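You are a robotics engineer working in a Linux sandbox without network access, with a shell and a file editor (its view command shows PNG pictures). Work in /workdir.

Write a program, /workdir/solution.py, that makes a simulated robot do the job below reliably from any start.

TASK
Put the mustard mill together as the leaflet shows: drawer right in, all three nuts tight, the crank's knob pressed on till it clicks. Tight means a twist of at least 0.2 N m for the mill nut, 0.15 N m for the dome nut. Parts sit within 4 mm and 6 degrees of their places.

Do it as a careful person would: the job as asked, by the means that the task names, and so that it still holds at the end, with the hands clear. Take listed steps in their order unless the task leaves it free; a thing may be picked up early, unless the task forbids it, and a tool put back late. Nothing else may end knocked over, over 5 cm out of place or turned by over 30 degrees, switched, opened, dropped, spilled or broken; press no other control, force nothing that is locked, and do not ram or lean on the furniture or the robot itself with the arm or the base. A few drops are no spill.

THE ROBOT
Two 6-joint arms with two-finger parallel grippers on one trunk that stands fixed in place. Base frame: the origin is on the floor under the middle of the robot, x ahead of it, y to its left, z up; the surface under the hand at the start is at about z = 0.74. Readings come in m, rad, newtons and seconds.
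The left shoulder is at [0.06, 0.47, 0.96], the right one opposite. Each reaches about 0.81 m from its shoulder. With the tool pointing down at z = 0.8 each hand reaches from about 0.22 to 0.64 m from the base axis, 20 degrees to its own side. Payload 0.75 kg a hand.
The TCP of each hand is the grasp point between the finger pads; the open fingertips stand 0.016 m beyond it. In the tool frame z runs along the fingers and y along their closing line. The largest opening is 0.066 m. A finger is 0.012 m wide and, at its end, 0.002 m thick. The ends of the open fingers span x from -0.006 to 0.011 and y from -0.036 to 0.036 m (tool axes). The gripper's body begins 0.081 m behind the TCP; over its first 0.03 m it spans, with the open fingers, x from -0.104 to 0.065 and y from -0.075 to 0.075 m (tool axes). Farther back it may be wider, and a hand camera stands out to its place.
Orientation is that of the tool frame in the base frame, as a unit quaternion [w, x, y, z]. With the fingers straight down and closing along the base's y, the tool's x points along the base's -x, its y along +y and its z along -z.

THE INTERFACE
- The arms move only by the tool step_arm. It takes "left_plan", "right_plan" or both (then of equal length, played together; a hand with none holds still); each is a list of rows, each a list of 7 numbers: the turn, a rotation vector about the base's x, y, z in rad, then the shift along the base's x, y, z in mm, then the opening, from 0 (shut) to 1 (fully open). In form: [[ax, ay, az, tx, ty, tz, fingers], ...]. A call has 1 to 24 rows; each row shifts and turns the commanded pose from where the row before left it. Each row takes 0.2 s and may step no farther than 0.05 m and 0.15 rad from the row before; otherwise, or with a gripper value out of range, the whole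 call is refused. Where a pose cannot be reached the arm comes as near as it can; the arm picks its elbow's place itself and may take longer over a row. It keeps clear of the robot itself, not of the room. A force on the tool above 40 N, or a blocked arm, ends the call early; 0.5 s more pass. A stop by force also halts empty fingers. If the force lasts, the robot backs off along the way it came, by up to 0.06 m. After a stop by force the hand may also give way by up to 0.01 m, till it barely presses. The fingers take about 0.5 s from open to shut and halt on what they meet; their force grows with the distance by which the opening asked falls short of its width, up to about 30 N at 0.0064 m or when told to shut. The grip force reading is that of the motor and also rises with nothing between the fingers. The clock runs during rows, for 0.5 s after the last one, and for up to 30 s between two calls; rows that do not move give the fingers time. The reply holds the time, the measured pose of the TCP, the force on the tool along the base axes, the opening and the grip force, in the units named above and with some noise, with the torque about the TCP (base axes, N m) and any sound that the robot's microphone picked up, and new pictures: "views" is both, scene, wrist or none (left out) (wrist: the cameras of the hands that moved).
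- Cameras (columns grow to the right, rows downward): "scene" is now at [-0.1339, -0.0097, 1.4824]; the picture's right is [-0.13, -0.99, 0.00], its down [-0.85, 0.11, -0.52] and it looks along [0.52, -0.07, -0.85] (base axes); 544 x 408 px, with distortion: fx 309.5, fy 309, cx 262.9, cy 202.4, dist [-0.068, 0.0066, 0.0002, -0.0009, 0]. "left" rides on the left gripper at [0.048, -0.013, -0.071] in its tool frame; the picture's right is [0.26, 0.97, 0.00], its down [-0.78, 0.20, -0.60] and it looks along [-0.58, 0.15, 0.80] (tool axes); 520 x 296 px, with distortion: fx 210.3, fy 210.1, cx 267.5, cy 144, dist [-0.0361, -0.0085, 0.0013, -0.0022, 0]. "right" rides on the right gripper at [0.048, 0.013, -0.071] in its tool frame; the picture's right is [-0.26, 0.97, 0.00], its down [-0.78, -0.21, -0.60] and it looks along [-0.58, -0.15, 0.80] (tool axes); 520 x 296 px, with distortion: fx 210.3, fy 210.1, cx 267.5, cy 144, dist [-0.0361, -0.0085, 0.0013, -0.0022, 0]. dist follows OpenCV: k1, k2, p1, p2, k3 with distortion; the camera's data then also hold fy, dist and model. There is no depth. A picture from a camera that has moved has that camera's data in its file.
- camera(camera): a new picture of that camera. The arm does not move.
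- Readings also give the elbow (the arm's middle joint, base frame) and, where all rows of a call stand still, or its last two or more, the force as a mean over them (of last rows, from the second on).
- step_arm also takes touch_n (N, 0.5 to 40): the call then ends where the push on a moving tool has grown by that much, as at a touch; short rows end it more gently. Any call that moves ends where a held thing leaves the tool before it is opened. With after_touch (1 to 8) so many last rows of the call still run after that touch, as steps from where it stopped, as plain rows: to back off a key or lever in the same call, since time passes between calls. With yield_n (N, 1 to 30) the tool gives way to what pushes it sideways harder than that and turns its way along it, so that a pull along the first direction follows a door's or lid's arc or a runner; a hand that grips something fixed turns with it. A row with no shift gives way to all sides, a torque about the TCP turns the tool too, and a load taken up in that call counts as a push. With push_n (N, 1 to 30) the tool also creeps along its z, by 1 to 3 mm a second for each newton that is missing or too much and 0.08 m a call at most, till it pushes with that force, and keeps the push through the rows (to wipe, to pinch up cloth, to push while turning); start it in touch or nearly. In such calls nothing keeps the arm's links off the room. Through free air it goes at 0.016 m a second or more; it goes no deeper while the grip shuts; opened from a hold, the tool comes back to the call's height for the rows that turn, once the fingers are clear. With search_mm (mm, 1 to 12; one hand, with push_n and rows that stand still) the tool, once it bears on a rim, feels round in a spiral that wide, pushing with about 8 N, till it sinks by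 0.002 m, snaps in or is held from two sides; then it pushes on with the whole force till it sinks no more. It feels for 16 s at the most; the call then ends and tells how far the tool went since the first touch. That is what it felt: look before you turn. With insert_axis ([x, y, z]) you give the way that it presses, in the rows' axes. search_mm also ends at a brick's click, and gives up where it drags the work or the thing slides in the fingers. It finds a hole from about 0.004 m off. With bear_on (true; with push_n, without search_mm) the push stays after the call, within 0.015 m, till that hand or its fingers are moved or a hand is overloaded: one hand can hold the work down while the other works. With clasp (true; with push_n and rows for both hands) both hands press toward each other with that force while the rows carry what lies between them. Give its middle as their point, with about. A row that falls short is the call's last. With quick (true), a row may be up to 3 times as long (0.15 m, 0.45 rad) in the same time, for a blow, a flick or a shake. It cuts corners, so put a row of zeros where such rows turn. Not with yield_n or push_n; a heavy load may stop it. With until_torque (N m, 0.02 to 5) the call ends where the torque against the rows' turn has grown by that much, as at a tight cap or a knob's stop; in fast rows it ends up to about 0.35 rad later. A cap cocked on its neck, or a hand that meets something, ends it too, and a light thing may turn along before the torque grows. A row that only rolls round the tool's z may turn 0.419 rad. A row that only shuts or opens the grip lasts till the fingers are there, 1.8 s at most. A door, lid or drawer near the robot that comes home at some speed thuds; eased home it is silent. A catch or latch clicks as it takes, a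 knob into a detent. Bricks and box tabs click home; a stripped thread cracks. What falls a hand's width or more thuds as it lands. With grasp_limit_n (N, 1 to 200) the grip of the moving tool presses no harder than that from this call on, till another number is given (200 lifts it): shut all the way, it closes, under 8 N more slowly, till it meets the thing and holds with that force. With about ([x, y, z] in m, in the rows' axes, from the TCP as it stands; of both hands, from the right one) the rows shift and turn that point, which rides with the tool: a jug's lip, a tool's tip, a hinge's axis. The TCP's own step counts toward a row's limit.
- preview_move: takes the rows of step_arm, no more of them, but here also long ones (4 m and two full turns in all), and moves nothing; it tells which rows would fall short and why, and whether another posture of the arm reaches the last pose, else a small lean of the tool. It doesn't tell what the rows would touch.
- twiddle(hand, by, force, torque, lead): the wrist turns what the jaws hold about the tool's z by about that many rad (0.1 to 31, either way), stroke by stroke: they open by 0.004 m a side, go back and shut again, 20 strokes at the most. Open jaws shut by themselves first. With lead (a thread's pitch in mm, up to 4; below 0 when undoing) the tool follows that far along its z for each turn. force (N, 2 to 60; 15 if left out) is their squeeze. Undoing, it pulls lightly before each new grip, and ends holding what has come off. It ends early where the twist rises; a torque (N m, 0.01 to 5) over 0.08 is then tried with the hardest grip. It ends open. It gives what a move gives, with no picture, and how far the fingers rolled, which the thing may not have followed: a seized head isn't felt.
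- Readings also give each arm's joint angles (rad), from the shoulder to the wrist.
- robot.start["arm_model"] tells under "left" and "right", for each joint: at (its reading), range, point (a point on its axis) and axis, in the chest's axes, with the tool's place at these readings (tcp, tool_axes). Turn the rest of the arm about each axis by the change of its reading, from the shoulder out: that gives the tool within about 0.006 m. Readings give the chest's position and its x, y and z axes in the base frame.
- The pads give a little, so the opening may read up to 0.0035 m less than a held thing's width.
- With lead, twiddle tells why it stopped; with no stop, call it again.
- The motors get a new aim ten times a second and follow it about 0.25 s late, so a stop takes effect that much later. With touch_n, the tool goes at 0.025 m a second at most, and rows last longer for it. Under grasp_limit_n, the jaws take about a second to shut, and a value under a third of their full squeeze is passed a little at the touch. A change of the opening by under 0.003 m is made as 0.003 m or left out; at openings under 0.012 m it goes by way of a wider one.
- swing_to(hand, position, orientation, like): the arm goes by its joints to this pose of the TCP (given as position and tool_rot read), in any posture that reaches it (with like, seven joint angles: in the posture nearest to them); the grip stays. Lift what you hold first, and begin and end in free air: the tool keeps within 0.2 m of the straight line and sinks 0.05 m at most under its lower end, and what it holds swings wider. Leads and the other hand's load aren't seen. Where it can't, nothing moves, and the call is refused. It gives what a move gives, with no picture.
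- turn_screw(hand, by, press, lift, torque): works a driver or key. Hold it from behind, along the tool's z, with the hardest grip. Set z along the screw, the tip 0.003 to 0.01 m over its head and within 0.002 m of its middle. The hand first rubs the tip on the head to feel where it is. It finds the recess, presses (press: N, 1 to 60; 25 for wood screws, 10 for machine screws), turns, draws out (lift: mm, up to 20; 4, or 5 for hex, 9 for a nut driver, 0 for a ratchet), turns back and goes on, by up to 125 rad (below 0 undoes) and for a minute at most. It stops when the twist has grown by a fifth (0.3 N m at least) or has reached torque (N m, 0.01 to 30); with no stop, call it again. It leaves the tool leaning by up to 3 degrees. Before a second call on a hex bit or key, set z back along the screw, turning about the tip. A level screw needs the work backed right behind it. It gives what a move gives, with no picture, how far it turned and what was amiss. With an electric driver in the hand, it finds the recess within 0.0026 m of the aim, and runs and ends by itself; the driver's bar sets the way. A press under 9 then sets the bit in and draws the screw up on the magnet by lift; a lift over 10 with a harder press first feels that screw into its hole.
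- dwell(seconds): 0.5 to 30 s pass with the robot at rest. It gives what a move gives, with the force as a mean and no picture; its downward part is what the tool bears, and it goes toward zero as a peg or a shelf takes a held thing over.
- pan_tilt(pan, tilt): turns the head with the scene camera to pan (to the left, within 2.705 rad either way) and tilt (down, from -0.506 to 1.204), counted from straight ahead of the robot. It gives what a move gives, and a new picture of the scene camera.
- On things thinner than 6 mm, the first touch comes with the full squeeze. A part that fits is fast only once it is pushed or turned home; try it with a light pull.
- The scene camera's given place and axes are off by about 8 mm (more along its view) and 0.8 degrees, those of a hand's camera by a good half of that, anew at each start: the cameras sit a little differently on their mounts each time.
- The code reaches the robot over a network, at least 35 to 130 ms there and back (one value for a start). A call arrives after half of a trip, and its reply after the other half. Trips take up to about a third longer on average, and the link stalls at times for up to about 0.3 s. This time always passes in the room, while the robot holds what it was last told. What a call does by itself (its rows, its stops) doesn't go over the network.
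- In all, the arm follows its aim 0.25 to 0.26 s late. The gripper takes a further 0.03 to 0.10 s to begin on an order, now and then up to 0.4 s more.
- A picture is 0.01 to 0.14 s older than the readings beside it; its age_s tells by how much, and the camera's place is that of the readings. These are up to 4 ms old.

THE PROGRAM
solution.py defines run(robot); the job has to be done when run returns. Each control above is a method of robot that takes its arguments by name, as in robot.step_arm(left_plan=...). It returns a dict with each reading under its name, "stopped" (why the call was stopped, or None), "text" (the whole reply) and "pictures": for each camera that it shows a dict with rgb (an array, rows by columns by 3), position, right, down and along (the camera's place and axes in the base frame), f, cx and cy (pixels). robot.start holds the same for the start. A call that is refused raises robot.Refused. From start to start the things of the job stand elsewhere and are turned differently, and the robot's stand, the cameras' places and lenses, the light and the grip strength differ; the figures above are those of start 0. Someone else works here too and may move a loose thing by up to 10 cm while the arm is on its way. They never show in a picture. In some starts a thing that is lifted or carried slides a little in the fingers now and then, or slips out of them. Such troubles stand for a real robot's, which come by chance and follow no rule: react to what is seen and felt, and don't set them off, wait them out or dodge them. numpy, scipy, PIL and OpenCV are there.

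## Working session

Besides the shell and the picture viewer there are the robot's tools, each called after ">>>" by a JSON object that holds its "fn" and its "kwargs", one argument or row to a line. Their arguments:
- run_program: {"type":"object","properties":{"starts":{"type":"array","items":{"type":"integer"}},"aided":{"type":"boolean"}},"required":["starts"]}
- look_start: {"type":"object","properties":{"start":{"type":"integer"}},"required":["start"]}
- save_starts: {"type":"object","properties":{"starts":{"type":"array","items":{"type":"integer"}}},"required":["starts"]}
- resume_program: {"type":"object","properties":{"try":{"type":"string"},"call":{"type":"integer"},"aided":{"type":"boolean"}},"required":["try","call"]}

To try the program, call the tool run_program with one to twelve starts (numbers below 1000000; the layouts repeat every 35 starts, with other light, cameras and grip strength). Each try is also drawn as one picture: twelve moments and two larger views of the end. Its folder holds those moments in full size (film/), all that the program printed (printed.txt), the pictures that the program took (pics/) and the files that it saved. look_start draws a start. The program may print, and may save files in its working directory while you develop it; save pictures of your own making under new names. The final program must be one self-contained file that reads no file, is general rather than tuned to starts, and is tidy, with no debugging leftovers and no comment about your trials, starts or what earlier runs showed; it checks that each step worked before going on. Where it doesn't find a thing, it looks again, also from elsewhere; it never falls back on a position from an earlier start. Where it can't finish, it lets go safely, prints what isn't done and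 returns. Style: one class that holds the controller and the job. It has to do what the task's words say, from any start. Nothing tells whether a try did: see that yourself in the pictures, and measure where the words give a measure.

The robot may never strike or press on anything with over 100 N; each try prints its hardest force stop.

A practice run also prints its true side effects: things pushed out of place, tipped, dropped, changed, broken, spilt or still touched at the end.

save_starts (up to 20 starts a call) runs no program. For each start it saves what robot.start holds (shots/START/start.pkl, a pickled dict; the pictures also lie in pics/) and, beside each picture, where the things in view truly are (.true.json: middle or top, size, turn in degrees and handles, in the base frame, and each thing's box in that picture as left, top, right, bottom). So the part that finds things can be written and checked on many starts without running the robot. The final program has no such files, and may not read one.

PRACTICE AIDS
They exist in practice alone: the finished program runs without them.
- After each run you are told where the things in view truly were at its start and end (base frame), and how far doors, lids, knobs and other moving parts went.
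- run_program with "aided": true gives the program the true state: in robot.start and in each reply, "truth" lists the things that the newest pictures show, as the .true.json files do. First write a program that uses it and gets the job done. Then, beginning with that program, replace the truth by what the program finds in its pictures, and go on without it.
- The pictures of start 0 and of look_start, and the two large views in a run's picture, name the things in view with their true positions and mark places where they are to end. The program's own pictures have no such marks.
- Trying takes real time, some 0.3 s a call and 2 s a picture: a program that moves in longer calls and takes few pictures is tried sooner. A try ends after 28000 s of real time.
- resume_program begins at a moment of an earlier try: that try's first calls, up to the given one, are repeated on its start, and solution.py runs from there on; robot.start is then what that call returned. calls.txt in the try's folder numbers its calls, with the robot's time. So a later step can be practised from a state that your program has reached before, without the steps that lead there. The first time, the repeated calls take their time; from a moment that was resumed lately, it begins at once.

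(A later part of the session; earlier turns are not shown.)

```bash
cd /workdir && cat src/e_belief.py src/i_find.py; cat mk.sh mkfinal.py x_dev.py f1.py f6.py ev.sh
```

```text
# ---------------------------------------------------------------- the controller and the job

SLACK = doubt_of(np.eye(4), 0.25, 0.7)
GRIPPED, SLIPPED = doubt_of(pose(PAD), (0.6, 0.8, 0.8), (0.7, 0.25, 0.7)), doubt_of(pose(PAD), (1.5, 7, 2), (4, 0.5, 4))
SHOVED, BOARD_RIM = doubt_of(np.eye(4), (0.01, 0.01, 3), (7, 7, 0.01)), outline(rectangle(*BOARD), 0, spacing=8)
CRANK_PLAY, CRANK_SWING = doubt_of(pose(5 * Z), (1, 3, 4), 0.05), doubt_of(np.eye(4), (0.2, 0.3, 4), 0.05)
CRANK_DROOP = turned_about(7 * X, turn(Y, 9))
TURNING = ('mill nut', 'crank', 'dome nut', 'knob')
STANDOFF, HOVER, OPEN_TO_TAKE, OPEN_TO_LEAVE = 50, 16, 18, 8
# The hold of this number lies on the part as taken at the pick, and as listed on the twin that goes to the seat.
Carry = namedtuple('Carry', 'cost name hand number taken seat step')


def sort_of(name):
    return name.rstrip(' 12')


def kind_of(name):
    return KINDS[sort_of(name)]


def cheapest(carries):
    return min(filter(None, carries), key=lambda carry: carry.cost, default=None)


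def raised(m, by):
    return pose(by * Z) @ m


def backed(tool, by):
    return tool @ pose(-by * Z)


class MillAssembler:
    """Keeps one belief about arms, cameras and parts in the mill's frame, and does the job by it."""

    def __init__(self, robot):
        self.robot, self.readings = robot, dict(robot.start)
        self.parents, self.poses, self.slots, self.doubt = {}, {}, {}, np.zeros((0, 0))
        self.parts, self.fitted, self.done, self.arms, self.leaflet = set(), [], [], {}, NOTHING
        self.view, self.unsure, self.tried, self.sounds, self.chance = None, None, Counter(), [], np.random.default_rng(0)
        self.believe('mill', None, np.eye(4), 0)
        self.believe('board', None, np.eye(4), 0.02 * SHOVED)
        self.believe('base', 'board', np.eye(4), 0)
        for hand in HANDS:
            joints = self.read_joints(hand)
            mount = inverse(pose(SHOULDERS[hand]) @ tool_at(joints)) @ picture_of(robot.start['pictures'][hand]).given
            self.arms[hand] = SimpleNamespace(joints=joints, offsets=np.zeros(6), aim=tool_at(joints), opening=WIDEST,
                                              sides=np.zeros(6), lens=mount[:3, 3], load=None, grip=None, way_back=None)
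            self.believe(hand + ' shoulder', 'base', pose(SHOULDERS[hand]), doubt_of(np.eye(4), 0.3, 3))
            self.believe(hand + ' joints', hand + ' shoulder', tool_at(joints), np.diag(np.radians([1, 0.7, 0.9, 2.5, 1.5, 2.5]) ** 2))
            self.believe(hand, hand + ' joints', np.eye(4), SLACK)
            self.believe(hand + ' camera', hand, mount, doubt_of(np.eye(4), (0.3, 0.5, 0.5), (3, 3, 7)))

    # ------------------------------------------------------------ the belief: a tree of poses with one covariance

    def believe(self, name, parent, m, doubt):
        """Sets a pose in its parent's frame anew, with a doubt that is unrelated to the others."""
        if name not in self.slots:
            self.slots[name] = slice(len(self.doubt), len(self.doubt) + 6)
            self.doubt = np.pad(self.doubt, (0, 6))
        slot = self.slots[name]
        self.doubt[slot] = self.doubt[:, slot] = 0
        self.doubt[slot, slot] = doubt
        self.parents[name], self.poses[name] = parent, m

    def loosen(self, name, doubt):
        self.doubt[self.slots[name], self.slots[name]] += doubt

    def where(self, name):
        return np.eye(4) if name is None else self.where(self.parents[name]) @ self.poses[name]

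    def slopes(self, name):
        """How a pose in the mill's frame moves with each entry of the belief."""
        if name is None:
            return np.zeros((6, len(self.doubt)))
        slopes = self.slopes(self.parents[name])
        if name.endswith(' joints'):
            arm = self.arms[name.split()[0]]
            own = adjoint(self.where(self.parents[name])) @ joint_motions(joint_frames(arm.joints + arm.offsets))
        else:
            own = adjoint(self.where(name))
        slopes[:, self.slots[name]] += own
        return slopes

    def correct(self, change):
        for name, slot in self.slots.items():
            if name.endswith(' joints'):
                arm = self.arms[name.split()[0]]
                arm.offsets += change[slot]
                self.poses[name] = tool_at(arm.joints + arm.offsets)
            else:
                self.poses[name] = self.poses[name] @ pose_of(change[slot])

    def read_joints(self, hand):
        w, x, y, z = self.readings[hand + '_tool_rot']
        tool = pose(np.array(self.readings[hand + '_position']) * 1000 - SHOULDERS[hand], Rotation.from_quat([x, y, z, w]).as_matrix())
        angles = np.delete(self.readings[hand + '_joint angles'], 2) * SENSE[hand]
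        joints = joints_for(tool, angles)
        return angles if joints is None else joints

    def width(self, hand):
        return self.readings[hand + '_gripper_width'] * 1000

    def call(self, control, **arguments):
        """Calls a control and takes in its readings. What no calibration explains fades as a hand moves on."""
        reply = getattr(self.robot, control)(**arguments)
        self.readings.update(reply)
        self.sounds.append(str(reply.get('heard')))
        for hand, arm in self.arms.items():
            arm.joints = self.read_joints(hand)
            tool, slot = tool_at(arm.joints + arm.offsets), self.slots[hand]
            kept = np.exp(-np.dot(apart(tool, self.poses[hand + ' joints']), (1, 3)) / 200)
            self.poses[hand + ' joints'], self.poses[hand] = tool, pose_of(kept * motion_of(self.poses[hand]))
            self.doubt[slot] *= kept
            self.doubt[:, slot] *= kept
            self.loosen(hand, (1 - kept ** 2) * SLACK)
        return reply

    # ------------------------------------------------------------ looking

    def snap(self, camera):
        return picture_of(self.call('camera', camera=camera)['pictures'][camera])

    def members(self, name, but):
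        """The parts that are looked for as one with a thing: with the mill, those that sit still on it."""
        return [part for part in self.fitted if name == 'mill' and sort_of(part) not in TURNING and part not in but]

    def shape_of(self, name, but=()):
        if name == 'mill':
            return join(MILL, *(moved(kind_of(part).shape, self.where(part)) for part in self.members(name, but)))
        return BOARD_RIM if name == 'board' else fingers(self.width(name), BLACK) if name in HANDS else kind_of(name).shape

    def furniture(self, but=()):
        """The solids of the table, of all that is on it, and of the robot's trunk."""
        shapes = [moved(bare(kind_of(name).shape), self.where(name)) for name in sorted(self.parts - set(but))]
        shapes += [moved(bare(join(moved(GROUND, pose(-3 * Z)), FIXTURES, self.leaflet)), self.where('board'))]
        return join(*shapes, moved(bare(TRUNK), self.where('base')), *[bare(MILL)] * ('mill' not in but))

    def hands_in_view(self, camera, but=()):
        shapes = {hand: fingers(self.width(hand), grow=0.7) if hand == camera else gripper(round(self.width(hand))) for hand in HANDS}
        return join(*(moved(bare(shape), self.where(hand)) for hand, shape in shapes.items() if hand not in but))

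    def scenery(self, camera, but):
        """The solids that may hide or back a thing, in the camera's frame."""
        return [moved(join(self.furniture(but), self.hands_in_view(camera, but)), inverse(self.where(camera + ' camera')))]

    def measure(self, camera, picture, name, but=()):
        """Fits a thing's shape to the picture; gives the fit and the change that it asks of the belief."""
        to_camera = inverse(self.where(camera + ' camera'))
        expected = to_camera @ self.where(name)
        slopes = adjoint(to_camera) @ (self.slopes(name) - self.slopes(camera + ' camera'))
        middle = kind_of(name).middle if name in self.parts else TOP * Z * (name == 'mill')
        doubt = slopes @ self.doubt @ slopes.T + doubt_of(expected @ pose(middle), 0.12, 0.2)
        found = fit(picture, self.shape_of(name, but), expected, doubt, self.scenery(camera, [name, *self.members(name, but)]))
        gain = np.linalg.solve(doubt, slopes @ self.doubt).T
        return found, gain @ motion_of(found.view @ inverse(expected)), gain @ (doubt - found.doubt) @ gain.T

    def observe(self, camera, picture, name, but=()):
        """Corrects the belief by where the picture shows the thing; tells whether it does show it.

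        Where a held part or the mill is found better by taking it to have slipped, it has.
        """
        best = self.measure(camera, picture, name, but)
        held = self.parents[name] in HANDS
        if held or name == 'mill' and best[0].match < 0.65 and best[0].count >= 40:
            carry, kept = adjoint(inverse(self.poses[name])), self.doubt.copy()
            self.loosen(*((name, carry @ SLIPPED @ carry.T) if held else ('board', SHOVED)))
            slipped = self.measure(camera, picture, name, but)
            if slipped[0].match > max(best[0].match + 0.1, 0.45 if held else 0.6):
                best = slipped
            else:
                self.doubt = kept
        found, change, learned = best
        if found.match < 0.45 or found.count < 12:
            return False
        self.correct(change)
        self.doubt -= (learned + learned.T) / 2
        return True

    def look(self, hand, *names):
        """Takes a picture and measures what the hand holds, the mill and the things named; gives those that were seen."""
        picture = self.snap(hand)
        if 'crank' in names and 'crank' in self.fitted:
            self.loosen('crank', CRANK_SWING if 'dome nut' in self.done else CRANK_PLAY)
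        seen = {name for name in (self.arms[hand].load or hand, 'mill', 'board', *names) if self.observe(hand, picture, name, names)}
        over = inverse(self.where('board'))
        self.view = View(picture, over @ self.where(hand + ' camera'), moved(self.hands_in_view(hand), over))
        return seen

    # ------------------------------------------------------------ finding the mill and the parts

    def find_mill(self):
        """Finds the board and the leaflet with the head's camera, then the mill on the board with each hand's."""
        for hand in HANDS:
            self.take_command(hand)
            self.travel(hand)
        for pan, tilt in ((-0.1, 0.85), (-0.4, 0.95), (0.3, 0.95), (0.0, 0.65)):
            picture = picture_of(self.call('pan_tilt', pan=pan, tilt=tilt)['pictures']['scene'])
            board_, contrast = white_sheet(picture, inverse(picture.given), BOARD_TOP,
                                           lattice(range(300, 720, 7), range(-380, 380, 7), [748]), range(-15, 16, 3))
            if contrast > 0.25:
                break
        else:
            raise RuntimeError('the work board is not to be seen')
        self.believe('base', 'board', inverse(board_), adjoint(board_) @ doubt_of(np.eye(4), (0.3, 0.3, 2), (12, 12, 4)) @ adjoint(board_).T)
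        self.believe('scene camera', 'base', picture.given, doubt_of(np.eye(4), 0.6, (5, 5, 8)))
        for name in ('board', 'mill'):
            self.observe('scene', picture, name)
        view = inverse(self.where('scene camera'))
        self.leaflet = moved(LEAFLET, white_sheet(picture, view, SHEET, lattice(range(170, 320, 5), range(-200, 200, 5), [0]), range(-20, 21, 2))[0])
        for hand in HANDS:
            sightings = (seen for seen in self.survey([hand], MILL_SKIN[::40] * (1.2, 1.2, 1), 6, 0) if 'mill' in seen)
            if len(list(itertools.islice(sightings, 2))) < 2:
                raise RuntimeError(f"the {hand} hand's camera does not find the mill")

    def survey(self, hands, spots, most, enough):
        """Takes pictures from above, each from where it shows most of the spots not well seen so far; yields what each showed."""
        solids, options = self.obstacles()[0], []
        places = lattice(range(-280, 121, 80), range(-400, 401, 80), [190]) + self.chance.uniform(-20, 20, 3) * (1, 1, 0)
        for hand, place, azimuth, lean in itertools.product(hands, places, range(0, 360, 30), (0, 25)):
            tool = pose(place, aimed(azimuth, lean))
            camera, cost = tool @ self.poses[hand + ' camera'], strain(self.joints_to(hand, tool))
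            if cost < 2.5:
                rays = spots - camera[:3, 3]
                ahead = rays @ camera[:3, :3]
                shown = (np.abs(ahead[:, :2]) < ahead[:, 2:] * (1.15, 0.62)).all(1)
                shown &= cast(moved(fingers(WIDEST, grow=3), tool), camera[:3, 3], rays)[0] > 1
                options.append((hand, tool, shown * np.minimum(300 / np.linalg.norm(rays, axis=1), 1) ** 3 * (1 - cost / 10)))
        wanted = np.where(ground_under(spots)[:, 2] < 0, 0.5, 1)
        while options and most:
            hand, tool, worth = options.pop(np.argmax([worth @ wanted for _, _, worth in options]))
            if worth @ wanted < enough:
                return
            if self.burden(hand, [(backed(tool, -25), WIDEST)], self.obstacles()) == np.inf:
                continue
            if min(self.clearance(hand, self.joints_to(hand, tool), gripper(WIDEST), self.obstacles(hand=OTHER[hand]))) < 60:
                self.travel(OTHER[hand])
            self.arms[hand].opening = WIDEST
            self.travel(hand, tool)
            seen = self.look(hand)
            eye = self.where(hand + ' camera')[:3, 3]
            rays = spots - eye
            wanted = wanted * (1 - 0.7 * worth * ((1 - cast(solids, eye, rays)[0]) * np.linalg.norm(rays, axis=1) < 25))
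            options = [option for option in options if apart(option[1], tool)[0] > 90]
            most -= 1
            yield seen

    def lie_of(self, name):
        """A part's pose over the board."""
        return inverse(self.where('board')) @ self.where(name)

    def best_find(self, name, guesses, studies, sway=None):
        furniture, sort = moved(self.furniture([name]), inverse(self.where('board'))), sort_of(name)
        finds = [refined(sort, m, sway or (10 if sort == 'crank' or 0.1 < abs(m[2, 2]) < 0.9 else 0.5), studies, furniture) for m in guesses]
        sole = moved(UNDER_SOLE, inverse(self.where('board')))
        finds = [find if gap(sole, apply(find.pose, kind_of(name).skin)) > 0 else find._replace(score=0) for find in finds]
        self.note_finds(name, finds)
        return max(finds, key=lambda find: find.score, default=Find(0, None, None))

    def search(self, names, region, lasts):
        """Surveys a region and takes each part to be where it fits best, the plain cases first; gives the scores."""
        spots = lattice(np.arange(*region[:2], 35) + 10, np.arange(*region[2:], 35) + 10, [10])
        views = [self.view for _ in self.survey(HANDS, spots, 16, 4)]
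        studies, scores = [study_of(view, moved(self.furniture(), inverse(self.where('board')))) for view in views], {}
        for least, name in itertools.product((0.9, 0.5), names):
            if name not in scores and studies:
                guesses = [lasts[name]] if name in lasts else []
                find = self.best_find(name, guesses + list(itertools.islice(proposals(sort_of(name), studies, region), 7)), studies)
                if find.score > least:
                    scores[name] = find.score
                    self.parts.add(name)
                    self.believe(name, 'board', find.pose, find.doubt + doubt_of(pose(kind_of(name).middle), 1, 1))
                    for study in studies:
                        take_in(study, moved(bare(kind_of(name).shape), find.pose))
        return scores

    def inspect(self, name):
        """Looks closely at a part from two sides and settles how it lies; tells whether it is there."""
        middle, m, views = kind_of(name).middle, self.lie_of(name), []
        target, across = apply(self.where(name), middle), m[:3, 1]
        for _ in range(2):
            for hand in sorted(HANDS, key=lambda hand: np.linalg.norm(self.where(hand + ' shoulder')[:3, 3] - target)):
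                self.travel(OTHER[hand])
                if self.post(hand, target, across, 25, 50):
                    self.look(hand)
                    views.append(self.view)
                    across = (target - self.where(hand + ' camera')[:3, 3]) * (1, 1, 0)
                    break
        if not views:
            return True
        studies = [study_of(view, moved(self.furniture([name]), inverse(self.where('board')))) for view in views]
        flat = m @ turned_about(middle, turn_between(Z, m[2, :3])) if m[2, 2] > 0.8 else m
        guesses = [m, flat] + [flat @ turned_about(middle, turn(axis, 15)) for axis in (X, -X, Y, -Y)]
        finds = [self.best_find(name, guesses, studies, 6)]
        if name == 'knob' and m[2, 2] < 0.8:
            finds.append(self.best_find(name, [finds[0].pose @ turned_about(middle, turn(Y, 180))], studies, 6))
            self.note('HOLE', [(f.score, hole_shown(f.pose, views)) for f in finds])
            finds.sort(key=lambda find: -find.score - 3 * hole_shown(find.pose, views))
        find = self.best_find(name, [finds[0].pose], studies, 3)
        if find.score > 0.7:
            self.believe(name, 'board', find.pose, find.doubt + doubt_of(pose(middle), 1, 1))
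        return find.score > 0.7

    def find_parts(self):
        """Searches for the parts that are missing: round where they were last, then all over the table and from other places."""
        lasts = {name: self.lie_of(name) for name in PARTS if name in self.poses}
        for attempt in range(5):
            missing, region = [name for name in PARTS if name not in self.parts], SEARCHED
            if not missing:
                return
            if attempt < 2 and all(name in self.poses for name in missing):
                places = np.array([apply(lasts.get(name, self.lie_of(name)), kind_of(name).middle)[:2] for name in missing])
                region = np.stack([places.min(0) - 125, places.max(0) + 125], 1).ravel()
            for name, score in self.search(missing, region, lasts).items():
                plain = score > 1 and name not in ('crank', 'bridge') and abs(self.poses[name][2, 2]) > 0.99
                if not plain and not self.inspect(name):
                    self.parts.remove(name)
        if len(self.parts) < len(PARTS):
            raise RuntimeError(f"the {' and the '.join(sorted(set(PARTS) - self.parts))} cannot be found")

cat src/[a-k]*_*.py x_dev.py $1 > solution.py; python3 lint.py solution.py
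import glob,re
s=''.join(open(f).read() for f in sorted(glob.glob('/workdir/src/[a-k]*_*.py')))
s=s.replace("""
    def note(self, *a, **k):
        pass

    def note_finds(self, *a, **k):
        pass
""","")
s=re.sub(r"^ *self\.note(_finds)?\(.*\n","",s,flags=re.M)
s=s.replace("top, twists = self.where(name)[2, 3], []","top = self.where(name)[2, 3]").replace("                twists.append(twist - friction)\n","")
assert 'note' not in s and 'twists' not in s
open('/workdir/solution.py','w').write(s)


import pickle, time, os, traceback, sys
np.set_printoptions(precision=1, suppress=True, linewidth=200)
TRUTH_NAMES = {'mill drawer': 'drawer', 'grinding ring': 'ring', 'grinding cone': 'cone', 'brass hopper': 'hopper', 'black pillar': 'pillar',
               'mill bridge': 'bridge', 'mill nut': 'mill nut', 'red crank': 'crank', 'dome nut': 'dome nut', 'crank knob': 'knob'}
LOG = open('log.txt', 'w')
DRV = open(LOG.name.replace('log.txt', 'drives.pkl'), 'wb')
class Dev(MillAssembler):
    calls = 0; shots = 0; loud = 1; _all = []; _line = []; _dots = []; axis = None
    def __init__(s, robot):
        super().__init__(robot)
        body = [o for o in robot.start.get('truth', []) if o['name'] == 'mill body']
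        if body: s.axis = np.array([body[0]['centre'][0] * 1000 + 28, body[0]['centre'][1] * 1000, 748])
    def say(s, *a):
        print(f'[{s.calls} {s.readings["clock"]:.0f}s]', *a, file=LOG, flush=True)
    def note(s, *a, truth=()):
        if a[0] == 'TROUBLE': a = (*a, [f'{f.name}:{f.lineno}' for f in traceback.extract_tb(a[1].__traceback__)[1:] if f.name not in ('call',)][:7])
        s.say(*a, *[str(s.true(n)).split('|')[0] for n in truth])
    def note_finds(s, name, finds):
        out = []
        for f in sorted(finds, key=lambda f: -f.score):
            if all((mismatch(kind_of(name), f.pose, g.pose) > (4, 6)).any() for g in out): out.append(f)
        s.say('FINDS', name, ' | '.join(f'{f.score:.2f} {apply(f.pose, kind_of(name).middle).round().astype(int)} t{angle_between(f.pose[:3, 2], Z):.0f} y{heading(f.pose[:3, 0 if f.pose[2, 2] > .9 else 2]):.0f}' for f in out[:3]), '||', str(s.true(name, out[0].pose)).split('|')[0].split(':')[-1] if out else '')
    def call(s, control, **k):
        s.calls += 1
        r = super().call(control, **k)
        extra = {key: v for key, v in r.items() if not key.startswith(('left_', 'right_', 'chest', 'head', 'left joints', 'right joints')) and key not in ('clock', 'text', 'pictures', 'truth', 'taken', 'stops so far') and v}
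        if extra: s.say('REPLY', extra)
        return r
    def snap(s, camera):
        s.shots += 1
        return super().snap(camera)
    def measure(s, camera, picture, name, but=()):
        out = super().measure(camera, picture, name, but); s._all.append(out[0])
        return out
    def observe(s, camera, picture, name, but=()):
        before = inverse(s.where(camera + ' camera')) @ s.where(name)
        around = s.scenery(camera, [name, *s.members(name, but)])
        shape = s.shape_of(name, but); s._all = []
        ok = super().observe(camera, picture, name, but); f = s._all[0]
        if len(s._all) > 1 and s._all[1].match > max(f.match + 0.1, 0.45 if name != 'mill' else 0.6): f = s._all[1]; s.say('JUMP', name, round(s._all[0].match, 2))
        mid = pose(kind_of(name).middle if name in s.parts else TOP * Z * (name == 'mill'))
        d = apart(before @ mid, f.view @ mid)
        if f.count: s._line.append(f'{name}{"" if ok else "!"} {f.match:.2f}/{f.count:.0f} {d[0]:.1f}mm {d[1]:.1f}d')
        sm = visible_edges(picture, moved(shape, f.view), around)
        if len(sm.points):
            pl, w = edge_candidates(picture, sm, 2)
            s._dots.append((sm.pixels, (np.minimum(2 * w, 1) * np.exp(-.5 * (pl / .8) ** 2)).max(1)))
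        s._pic = picture
        return ok
    def look(s, hand, *names):
        s._line = []; s._dots = []
        seen = super().look(hand, *names)
        s.say('look', hand[0], '; '.join(s._line))
        ok, png = cv2.imencode('.png', s._pic.rgb.astype(np.uint8))
        pickle.dump(dict(png=png, dots=s._dots, label='; '.join(s._line), lens=s._pic.lens, camera=s.view.camera, hands=tuple(s.view.hands), board=s.where('board'), leaflet=tuple(s.leaflet),
                         parts={n: s.where(n) for n in s.parts}, truth=s.readings.get('truth'), axis=s.axis), open(f'fit_{s.calls:04d}.pkl', 'wb'))
        return seen
    def checkpoint(s, tag):
        d = {k: v for k, v in s.__dict__.items() if k not in ('robot', '_pic', 'view', '_all', '_dots', '_line')}
        d['leaflet'] = tuple(s.leaflet); d['readings'] = {k: v for k, v in s.readings.items() if k != 'pictures'}
        d['arms'] = {h: {**a.__dict__, 'way_back': a.way_back and tuple(a.way_back)} for h, a in s.arms.items()}
        pickle.dump(d, open(f'ck_{tag}.pkl', 'wb')); s.say('CHECKPOINT', tag, 'call', s.calls, 'shots', s.shots, 'cpu', round(time.process_time()))
    @classmethod
    def restore(cls, robot, path):
        s = cls.__new__(cls); s.__dict__.update(pickle.load(open(path, 'rb'))); s.leaflet = Shape(*s.leaflet); s.robot = robot
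        s.arms = {h: SimpleNamespace(**{**a, 'way_back': a['way_back'] and Step(*a['way_back'])}) for h, a in s.arms.items()}
        s.readings.update(robot.start); s.resumed = True
        return s
    resumed = False
    def find_mill(s):
        if not s.resumed: super().find_mill(); s.say('MILL', inverse(s.where('base'))[:3, 3], s.axis); s.checkpoint('mill')
    def find_parts(s):
        n = s.calls; super().find_parts()
        if s.calls > n: s.checkpoint(f'found{s.calls}')
    def true(s, name, m=None):
        if s.axis is None: return None
        want = [k for k, v in TRUTH_NAMES.items() if v == name.rstrip(' 12')][0]
        m = s.lie_of(name) if m is None else m; c = apply(m, kind_of(name).middle)
        os_ = [(np.array(o['centre']) * 1000 - s.axis, o) for o in s.readings.get('truth', []) + (s.robot.start.get('truth', []) if not s.fitted and not s.tried else []) if o['name'] == want]
        if not os_: return None
        p, o = min(os_, key=lambda a: np.linalg.norm(a[0] - c))
        return f'{name}: true {p} yaw {o["yaw"]} tilt {o["tilt"]} | believed {c} tilt {angle_between(m[:3, 2], Z):.1f} yaw {heading(m[:3, 0]):.0f}'
    def inspect(s, name):
        s.say('INSPECT', name); return super().inspect(name)
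    def move(s, c):
        T = c.seat @ kind_of(c.name).holds[c.number].tool; P = s.where(c.name) @ c.taken
        s.say('PLAN', c.name, c.hand, c.step.on, c.seat[:3, 3], f'cost {c.cost:.1f} pick az {heading(P[:3, 2]):.0f} lean {angle_between(P[:3, 2], -Z):.0f} place az {heading(T[:3, 2]):.0f} lean {angle_between(T[:3, 2], -Z):.0f}')
        super().move(c); s.say('MOVED', s.true(c.name), np.array(s.shortfall(c.name))); s.checkpoint(f'moved{s.calls}')
    def lift(s, hand):
        s.say('width', s.width(hand)); super().lift(hand)
    def secure(s, name):
        super().secure(name); s.checkpoint(name.replace(' ', ''))
    def point_crank(s):
        super().point_crank(); s.say('POINTED', s.true('crank')); s.checkpoint(f'pointed{s.calls}')
    def post(s, hand, target, *a, **k):
        ok = super().post(hand, target, *a, **k); T = s.where(hand)
        s.say('post', ok, hand, f'az {heading(T[:3, 2]):.0f} lean {angle_between(T[:3, 2], -Z):.0f} back {np.linalg.norm(T[:3, 3] - target):.0f}'); return ok
    def pass_gate(s, name, seat, step, gate, *a):
        n = s.calls; super().pass_gate(name, seat, step, gate, *a); s.say('PASSED', name, round(gate), 'calls', s.calls - n)
    def slide(s, hand, tool, *a, **k):
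        super().slide(hand, tool, *a, **k)
        n = s.arms[hand].load
        if n: s.say('   at', s.where(n)[:3, 3], 'miss', s.where(n)[:3, 3] - (tool @ s.poses[n])[:3, 3], f'tilt {angle_between(s.where(n)[:3, 2], Z):.1f} yaw {heading(s.where(n)[:3, 0]):.1f}', 'F', np.array(s.readings[hand + '_force']))
    def drive(s, hand, path, free=True, force=(0, 0, 0)):
        arm = s.arms[hand]; q0, a0 = arm.joints.copy(), arm.aim.copy()
        super().drive(hand, path, free, force)
        pickle.dump(dict(call=s.calls, hand=hand, q0=q0, aim0=a0, wanted=np.array(path[-1]), rows=len(path), aim=arm.aim, q=arm.joints.copy(), sides=arm.sides.copy(), free=free,
                         load=arm.load, F=s.readings[hand + '_force'], T=s.readings[hand + '_ft_torque'], width=s.width(hand)), DRV); DRV.flush()
    def set_opening(s, hand, opening):
        n = s.calls; super().set_opening(hand, opening)
        if s.calls > n + 1 or not opening and not 21.5 < s.width(hand) < 26.2: s.say('opening', opening, 'calls', s.calls - n, 'width', round(s.width(hand), 1), 'force', s.readings[hand + '_gripper_force'])
def run(robot):
    s = Dev(robot)
    try: s.assemble()
    except Exception: traceback.print_exc(file=sys.stdout, limit=-3)
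    print('calls', s.calls, 'cpu', round(time.process_time()))
def run(robot):
    s = Dev(robot)
    try:
        s.persist(s.find_mill)
        for sort in ('drawer', 'ring', 'cone', 'pillar', 'bridge', 'crank'):
            s.persist(s.put_on, sort)
        s.persist(s.lead_crank, CRANK_HELD, ['left'])
        s.say('END', s.true('crank'))
        s.persist(s.recover)
        print('short job done')
    except Exception: traceback.print_exc(file=sys.stdout, limit=-3)
    print('calls', s.calls, 'cpu', round(time.process_time()))
# usage: ev.sh run [pattern]   main events
grep -h "${2:-PLAN\|TROUBLE\|MOVED\|REPLY\|LEAD\|PRESS\|POINTED\|friction}" runs/$1/log.txt | sed 's/  */ /g; s/\[ /[/g; s/; the commanded pose is now the measured one//; s/ believed / b /; s/stopped in row/row/' | cut -c1-${3:-170}
```

```bash
cd /workdir && grep -n "PLAN crank" runs/049_start71/log.txt | head; awk '/PLAN crank/{c++} c>=1' runs/049_start71/log.txt | grep -v "look\|post\|INSPECT" | sed 's/  */ /g; s/\[ /[/g' | cut -c1-150 | sed -n 1,75p
```

```text
533:[883 1466s] PLAN crank left mill [  0.    0.  153.2] cost 9.7 pick az 10 lean 39 place az -45 lean 38
629:[1015 1706s] PLAN crank left mill [  0.    0.  153.2] cost 10.0 pick az 29 lean 37 place az -40 lean 38
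[883 1466s] PLAN crank left mill [0. 0. 153.2] cost 9.7 pick az 10 lean 39 place az -45 lean 38
[892 1480s] width 23.5
[893 1481s] at [-113.9 253. 27.4] miss [0.2 1.1 -1.2] tilt 1.2 yaw -150.8 F [4.3 -4.4 -9.9]
[898 1494s] JUMP crank 0.53
[899 1494s] JUMP mill 0.55
[900 1494s] JUMP crank 0.57
[901 1496s] at [1.3 0. 179.8] miss [1.3 0. -0.4] tilt 0.2 yaw 150.3 F [-7.7 5.8 -1.9]
[903 1497s] at [-0.2 0.5 177.1] miss [-0.2 0.5 -0.1] tilt 0.5 yaw 150.1 F [-17.8 15.9 -4.8]
[904 1498s] at [-0.4 -0. 172.3] miss [-0.4 -0. -2.4] tilt 0.5 yaw 150.0 F [-10.4 8.8 -1. ]
[905 1499s] at [-0.1 -0.2 163.4] miss [-0.1 -0.2 -2.8] tilt 0.6 yaw 149.9 F [3.6 -5.5 3. ]
[905 1499s] PASSED crank 19 calls 6
[906 1499s] JUMP mill 0.59
[907 1501s] at [0.1 -0.5 169.7] miss [0.1 -0.5 1. ] tilt 0.2 yaw 150.0 F [20.9 -20.7 0.2]
[909 1502s] at [0.1 -0.2 166.8] miss [0.1 -0.2 1.1] tilt 0.8 yaw 150.1 F [2.2 -3.1 3.2]
[910 1503s] at [0.1 -0.2 164.2] miss [0.1 -0.2 1. ] tilt 0.3 yaw 149.9 F [-16.9 16.1 -2.2]
[911 1505s] at [1. -0.1 161.3] miss [1. -0.1 6.6] tilt 0.9 yaw 150.0 F [21.2 -18.6 0. ]
[915 1518s] at [1.1 0.5 173. ] miss [1.1 0.5 1.8] tilt 0.4 yaw 149.8 F [-12.8 12.9 -1.4]
[917 1519s] at [0.3 -0.6 169.7] miss [0.3 -0.6 1. ] tilt 0.4 yaw 150.0 F [21.3 -19.4 -0.5]
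[919 1520s] at [-0.5 -0.1 167.4] miss [-0.5 -0.1 1.7] tilt 0.7 yaw 150.1 F [-0.9 0.1 2.9]
[920 1521s] at [-0.7 -0.5 164.6] miss [-0.7 -0.5 1.4] tilt 0.1 yaw 149.8 F [-19.2 16.3 -3.4]
[921 1523s] at [1.8 -1.8 160.6] miss [1.8 -1.8 5.9] tilt 1.0 yaw 149.8 F [12.9 -12.4 8.1]
[925 1536s] at [-0.9 0.8 172.3] miss [-0.9 0.8 1.1] tilt 0.3 yaw 149.4 F [-17.6 16.3 -3.8]
[927 1537s] at [-0.6 1.5 169. ] miss [0.4 1.4 0.3] tilt 0.2 yaw 149.8 F [21.7 -18.5 -0.6]
[929 1538s] at [1. 0.8 171.4] miss [2. 0.7 5.7] tilt 1.5 yaw 150.1 F [-2. 3.2 2. ]
[930 1540s] at [-0.7 -0.2 166.2] miss [0.3 -0.3 3. ] tilt 0.5 yaw 149.8 F [1.8 -2.3 1.4]
[931 1541s] at [-0.4 -0.4 163.2] miss [0.6 -0.5 8.5] tilt 1.4 yaw 149.9 F [20.9 -17.7 1.2]
[935 1554s] at [-1.3 -0.2 172.7] miss [-0.3 -0.3 1.5] tilt 0.5 yaw 149.6 F [-17.9 16.9 -3.4]
[937 1555s] at [0. 0. 170.6] miss [-1.1 -0.8 1.9] tilt 0.4 yaw 149.4 F [-17.9 16. -3.2]
[939 1557s] at [0.2 -0.6 167. ] miss [-1. -1.4 1.3] tilt 0.6 yaw 149.7 F [-14.5 11.9 -2.7]
[940 1558s] at [0.5 -0.8 161.8] miss [-0.6 -1.6 -1.4] tilt 0.4 yaw 149.8 F [10.7 -10.3 2. ]
[941 1559s] at [0.5 -0.6 160.9] miss [-0.6 -1.4 6.2] tilt 1.0 yaw 149.8 F [19.9 -19.7 -0.3]
[945 1572s] at [-0.8 1. 172.6] miss [-1.9 0.1 1.4] tilt 0.6 yaw 149.6 F [-8. 8.8 -1.7]
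[947 1573s] at [-0.6 1.2 171.1] miss [-0.3 2.9 2.4] tilt 0.3 yaw 150.1 F [-17.5 17.1 -3.6]
[949 1574s] at [-0.8 0.3 167.4] miss [-0.5 2. 1.7] tilt 0.6 yaw 150.2 F [-17. 17.3 -4. ]
[950 1575s] at [-0.1 -0.8 168. ] miss [0.2 0.9 4.8] tilt 0.8 yaw 150.2 F [1.5 1.2 2.4]
[951 1577s] at [0.5 -1.6 161. ] miss [0.8 0.1 6.3] tilt 0.7 yaw 149.8 F [-1.6 0.9 1.5]
[955 1590s] at [-1. -1.6 173.4] miss [-0.7 0.1 2.2] tilt 0.7 yaw 149.6 F [-7.8 8.6 -2.4]
[957 1591s] at [-1.6 0.7 170.9] miss [-0.5 -1. 2.2] tilt 0.5 yaw 149.7 F [-8.7 8.4 -2.5]
[959 1593s] at [-1.6 1. 168. ] miss [-0.5 -0.7 2.3] tilt 0.6 yaw 149.9 F [22. -19.9 -1. ]
[960 1594s] at [-2. 1.2 166.5] miss [-0.9 -0.5 3.3] tilt 0.6 yaw 149.9 F [3.4 -4. -3.6]
[961 1596s] at [-1.4 0.9 163.1] miss [-0.3 -0.8 8.4] tilt 1.2 yaw 150.1 F [7.6 -9.3 -1.8]
[965 1608s] at [-1. 1.3 173.9] miss [0. -0.4 2.7] tilt 0.5 yaw 149.6 F [-0.1 1.2 1. ]
[967 1610s] at [1.7 -1.5 167.9] miss [-0.4 -0.9 -0.8] tilt 1.7 yaw 150.0 F [8.4 -6.2 1.3]
[969 1611s] at [1.3 -1.5 161. ] miss [-0.9 -0.9 -4.7] tilt 2.2 yaw 150.3 F [14.4 -14.7 1.2]
[970 1612s] at [1.3 -1.5 161. ] miss [-0.9 -0.9 -2.2] tilt 2.2 yaw 150.3 F [9.4 -9.5 2.4]
[971 1613s] at [1.2 -1.6 160.9] miss [-0.9 -1. 6.2] tilt 2.2 yaw 150.4 F [0.9 -2.4 3.7]
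[975 1626s] at [2.7 -1.3 179. ] miss [0.6 -0.7 7.8] tilt 3.2 yaw 150.5 F [19.3 -16.8 -1.7]
[977 1627s] at [-1.6 -2.5 171.1] miss [0.6 -1.4 2.4] tilt 2.2 yaw 150.1 F [8.2 -7.4 2.3]
[979 1628s] at [-1.7 -1.6 162. ] miss [0.5 -0.5 -3.7] tilt 1.8 yaw 150.5 F [15.3 -14.2 3.4]
[980 1629s] at [-2.3 -1.2 162.1] miss [-0.1 -0.1 -1.1] tilt 1.6 yaw 150.5 F [-13.1 11.5 -2.5]
[981 1631s] at [-0.1 -2.9 162.1] miss [2. -1.8 7.4] tilt 2.2 yaw 150.4 F [12.2 -11.6 7.2]
[985 1644s] at [-2.3 -1.6 175.5] miss [-0.1 -0.5 4.3] tilt 2.3 yaw 150.0 F [7.8 -7.7 -4.5]
[985 1644s] TROUBLE the crank does not go in ['put_on:1906', 'move:2056', 'move:1535', 'place:1511', 'pass_gate:2067', 'pass_gate:1495']
[989 1652s] width 23.5
[990 1653s] at [-4.3 -3.4 201.4] miss [-1.4 -1.1 11.2] tilt 3.8 yaw 150.0 F [-6.2 5.7 -4.3]
[994 1660s] at [-114. 251.6 18.1] miss [0.1 -0.3 0.5] tilt 1.1 yaw -151.0 F [-5. 3.7 3.8]
[995 1661s] at [-112.7 251.4 2.8] miss [1.4 -0.5 1.2] tilt 1.3 yaw -151.0 F [-4.4 2.3 4.3]
[996 1662s] at [-112.9 251.3 -0.2] miss [1.2 -0.7 3.2] tilt 1.0 yaw -151.4 F [-5.8 3.5 7.3]
[1010 1694s] FINDS crank 0.96 [-144 235 10] t2 y-151 | 0.76 [-143 236 10] t4 y29 || true [-145. 235. 13.] yaw -151.0 tilt 0 
[1015 1706s] FINDS crank 1.00 [-143 235 13] t1 y-151 || true [-145. 235. 13.] yaw -151.0 tilt 0 
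[1015 1706s] FINDS crank 1.00 [-143 235 13] t1 y-151 || true [-145. 235. 13.] yaw -151.0 tilt 0 
[1015 1706s] CHECKPOINT found1015 call 1015 shots 261 cpu 172
[1015 1706s] PLAN crank left mill [0. 0. 153.2] cost 10.0 pick az 29 lean 37 place az -40 lean 38
[1023 1723s] opening 0 calls 1 width 27.0 force 28.0
[1023 1723s] width 27.0
[1024 1725s] at [-111.8 252.5 27.7] miss [0.5 -0.8 -1.3] tilt 1.6 yaw -149.8 F [4.5 -5.5 -9.2]
[1029 1737s] JUMP crank 0.44
[1032 1739s] at [1.2 0.2 161.1] miss [1.2 0.2 -19.1] tilt 6.6 yaw 139.6 F [15.8 -15.3 -1.4]
[1033 1739s] JUMP crank 0.64
[1034 1741s] at [0. -0.5 193.9] miss [0. -0.5 16.7] tilt 10.2 yaw 139.2 F [15.3 -16.4 -0.2]
[1035 1743s] at [0.4 0.1 174.6] miss [0.4 0.1 -0.1] tilt 9.1 yaw 139.9 F [-7.5 6.8 0.2]
[1036 1744s] at [1.4 -0.2 163.4] miss [1.4 -0.2 -2.8] tilt 8.7 yaw 139.9 F [11.6 -11.6 2.7]
[1036 1744s] PASSED crank 19 calls 6
[1038 1746s] at [1.6 -0.5 186.8] miss [1.6 -0.5 18.1] tilt 9.5 yaw 140.2 F [-6.8 7.9 -4.1]
[1039 1746s] JUMP crank 0.69
```

```bash
cd /workdir && cat t_hex.py; for k in 79 71 96 38 46 47 48 50 72 76 101 86; do echo "== $k"; grep -h "PLAN crank\|PASSED crank\|TROUBLE.*crank" runs/049_start$k/log.txt | sed 's/  */ /g; s/\[ /[/g' | cut -c1-130; done
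```

```text
import sys,pickle,glob,numpy as np,re
np.set_printoptions(precision=0,suppress=True)
for run in sys.argv[1:]:
    L=open(f'runs/{run}/log.txt').read()
    a=[int(x) for x in re.findall(r'\[(\d+) \d+s\] PASSED crank 19',L)]; out=[]
    for f in sorted(glob.glob(f'runs/{run}/fit_*.pkl')):
        n=int(f[-8:-4])
        if not any(x<n<x+85 for x in a): continue
        d=pickle.load(open(f,'rb')); T={o['name']:o for o in d['truth'] or []}
        if 'red crank' in T and 'grinding cone' in T:
            c,k=T['red crank'],T['grinding cone']; z=c['centre'][2]*1000-748
            out.append(f"{n}: z{z:.0f} t{c['tilt']} cr{c['yaw']:.0f} co{k['yaw']:.0f} rel{(c['yaw']-k['yaw'])%60:.0f}")
            if z<168 and c['tilt']<12 and run!='049_start71': break
    print(run,' | '.join(out[:24]))
== 79
[958 1712s] PLAN crank left mill [0. 0. 153.2] cost 5.1 pick az -101 lean 46 place az -43 lean 45
[980 1747s] PASSED crank 19 calls 6
[989 1764s] PASSED crank 8 calls 9
== 71
[883 1466s] PLAN crank left mill [0. 0. 153.2] cost 9.7 pick az 10 lean 39 place az -45 lean 38
[905 1499s] PASSED crank 19 calls 6
[985 1644s] TROUBLE the crank does not go in ['put_on:1906', 'move:2056', 'move:1535', 'place:1511', 'pass_gate:2067', 'pass_gate:
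[1015 1706s] PLAN crank left mill [0. 0. 153.2] cost 10.0 pick az 29 lean 37 place az -40 lean 38
[1036 1744s] PASSED crank 19 calls 6
[1211 2168s] TROUBLE the crank cannot be found ['put_on:1896', 'find_parts:2041', 'find_parts:1859']
[1382 2606s] TROUBLE the crank cannot be found ['put_on:1896', 'find_parts:2041', 'find_parts:1859']
[1546 3000s] TROUBLE the crank cannot be found ['put_on:1896', 'find_parts:2041', 'find_parts:1859']
[1712 3438s] TROUBLE the crank cannot be found ['put_on:1896', 'find_parts:2041', 'find_parts:1859']
[1887 3888s] TROUBLE the crank cannot be found ['put_on:1896', 'find_parts:2041', 'find_parts:1859']
== 96
[1008 1638s] PLAN crank left board [-196. 54.3 0. ] cost 27.9 pick az 93 lean 1 place az 0 lean 0
[1026 1662s] PLAN crank left mill [0. 0. 153.2] cost 12.2 pick az -71 lean 51 place az -52 lean 52
[1047 1695s] PASSED crank 19 calls 6
[1056 1711s] PASSED crank 8 calls 9
== 38
[810 1412s] PLAN crank left board [-195.2 54.1 -0. ] cost 12.7 pick az 75 lean 20 place az 0 lean 0
[817 1422s] TROUBLE the grip missed the crank ['put_on:1906', 'move:2056', 'move:1534', 'pick:1444']
[840 1476s] PLAN crank left board [-195.6 54. -0. ] cost 15.9 pick az 130 lean 1 place az 0 lean 0
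[862 1509s] PLAN crank left mill [0. 0. 153.2] cost 5.2 pick az -72 lean 54 place az -52 lean 45
[864 1515s] TROUBLE the crank is not where it was ['put_on:1906', 'move:2056', 'move:1534', 'pick:1439']
[893 1591s] PLAN crank left mill [0. 0. 153.2] cost 7.0 pick az -80 lean 52 place az -52 lean 52
[914 1627s] PASSED crank 19 calls 6
[923 1644s] PASSED crank 8 calls 9
[1249 2121s] TROUBLE the right arm fell short ['point_crank:2062', 'point_crank:1688', 'lead_crank:1655', 'travel:1287', 'drive:20
== 46
[856 1494s] PLAN crank left board [-193.5 190.3 0.1] cost 10.1 pick az -91 lean 13 place az 0 lean 0
[876 1525s] PLAN crank right mill [0. 0. 153.2] cost 5.1 pick az 106 lean 38 place az -15 lean 38
[892 1550s] TROUBLE the crank is not seen in the hand ['put_on:1906', 'move:2056', 'move:1534', 'pick:1451']
[929 1631s] PLAN crank right mill [0. 0. 153.2] cost 5.9 pick az 92 lean 25 place az -15 lean 25
[963 1695s] PASSED crank 19 calls 16
[972 1712s] PASSED crank 8 calls 9
== 47
[829 1413s] PLAN crank left mill [0. 0. 153.2] cost 9.2 pick az -46 lean 56 place az -52 lean 52
[866 1476s] PASSED crank 19 calls 16
[919 1570s] PLAN crank left board [-194.4 112.8 0. ] cost 9.4 pick az -55 lean 4 place az 0 lean 0
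[937 1593s] PLAN crank right mill [0. 0. 153.2] cost 5.9 pick az 71 lean 26 place az 92 lean 25
[960 1632s] PASSED crank 19 calls 6
[966 1636s] PASSED crank 8 calls 6
== 48
[757 1398s] PLAN crank left mill [0. 0. 153.2] cost 5.8 pick az -135 lean 39 place az -43 lean 45
[778 1431s] PASSED crank 19 calls 6
[787 1448s] PASSED crank 8 calls 9
== 50
[968 1607s] PLAN crank left mill [0. 0. 153.2] cost 8.1 pick az -36 lean 38 place az -40 lean 38
[992 1640s] PASSED crank 19 calls 6
[1001 1656s] PASSED crank 8 calls 9
== 72
[824 1418s] PLAN crank left board [-194.2 112.7 0. ] cost 9.7 pick az -13 lean 7 place az 0 lean 0
[846 1454s] PLAN crank right mill [0. 0. 153.2] cost 6.4 pick az 70 lean 27 place az 92 lean 25
[869 1493s] PASSED crank 19 calls 6
[878 1510s] PASSED crank 8 calls 9
[1240 2037s] TROUBLE the right arm fell short ['point_crank:2062', 'point_crank:1688', 'lead_crank:1655', 'travel:1287', 'drive:20
== 76
[804 1389s] PLAN crank left mill [0. 0. 153.2] cost 8.1 pick az 63 lean 39 place az -57 lean 45
[831 1443s] PASSED crank 19 calls 9
[840 1460s] PASSED crank 8 calls 9
[1093 1913s] TROUBLE the right arm fell short ['point_crank:2062', 'point_crank:1688', 'lead_crank:1655', 'travel:1287', 'drive:20
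== 101
[780 1484s] PLAN crank right mill [0. 0. 153.2] cost 4.5 pick az 53 lean 34 place az 92 lean 38
[801 1520s] PASSED crank 19 calls 6
[810 1537s] PASSED crank 8 calls 9
[1129 2045s] TROUBLE the crank is not where it was ['point_crank:2062', 'point_crank:1688', 'lead_crank:1657', 'check_crank:1681']
== 86
[840 1479s] PLAN crank right mill [0. 0. 153.2] cost 9.8 pick az 41 lean 38 place az 110 lean 38
[861 1515s] PASSED crank 19 calls 6
[867 1520s] PASSED crank 8 calls 6
```

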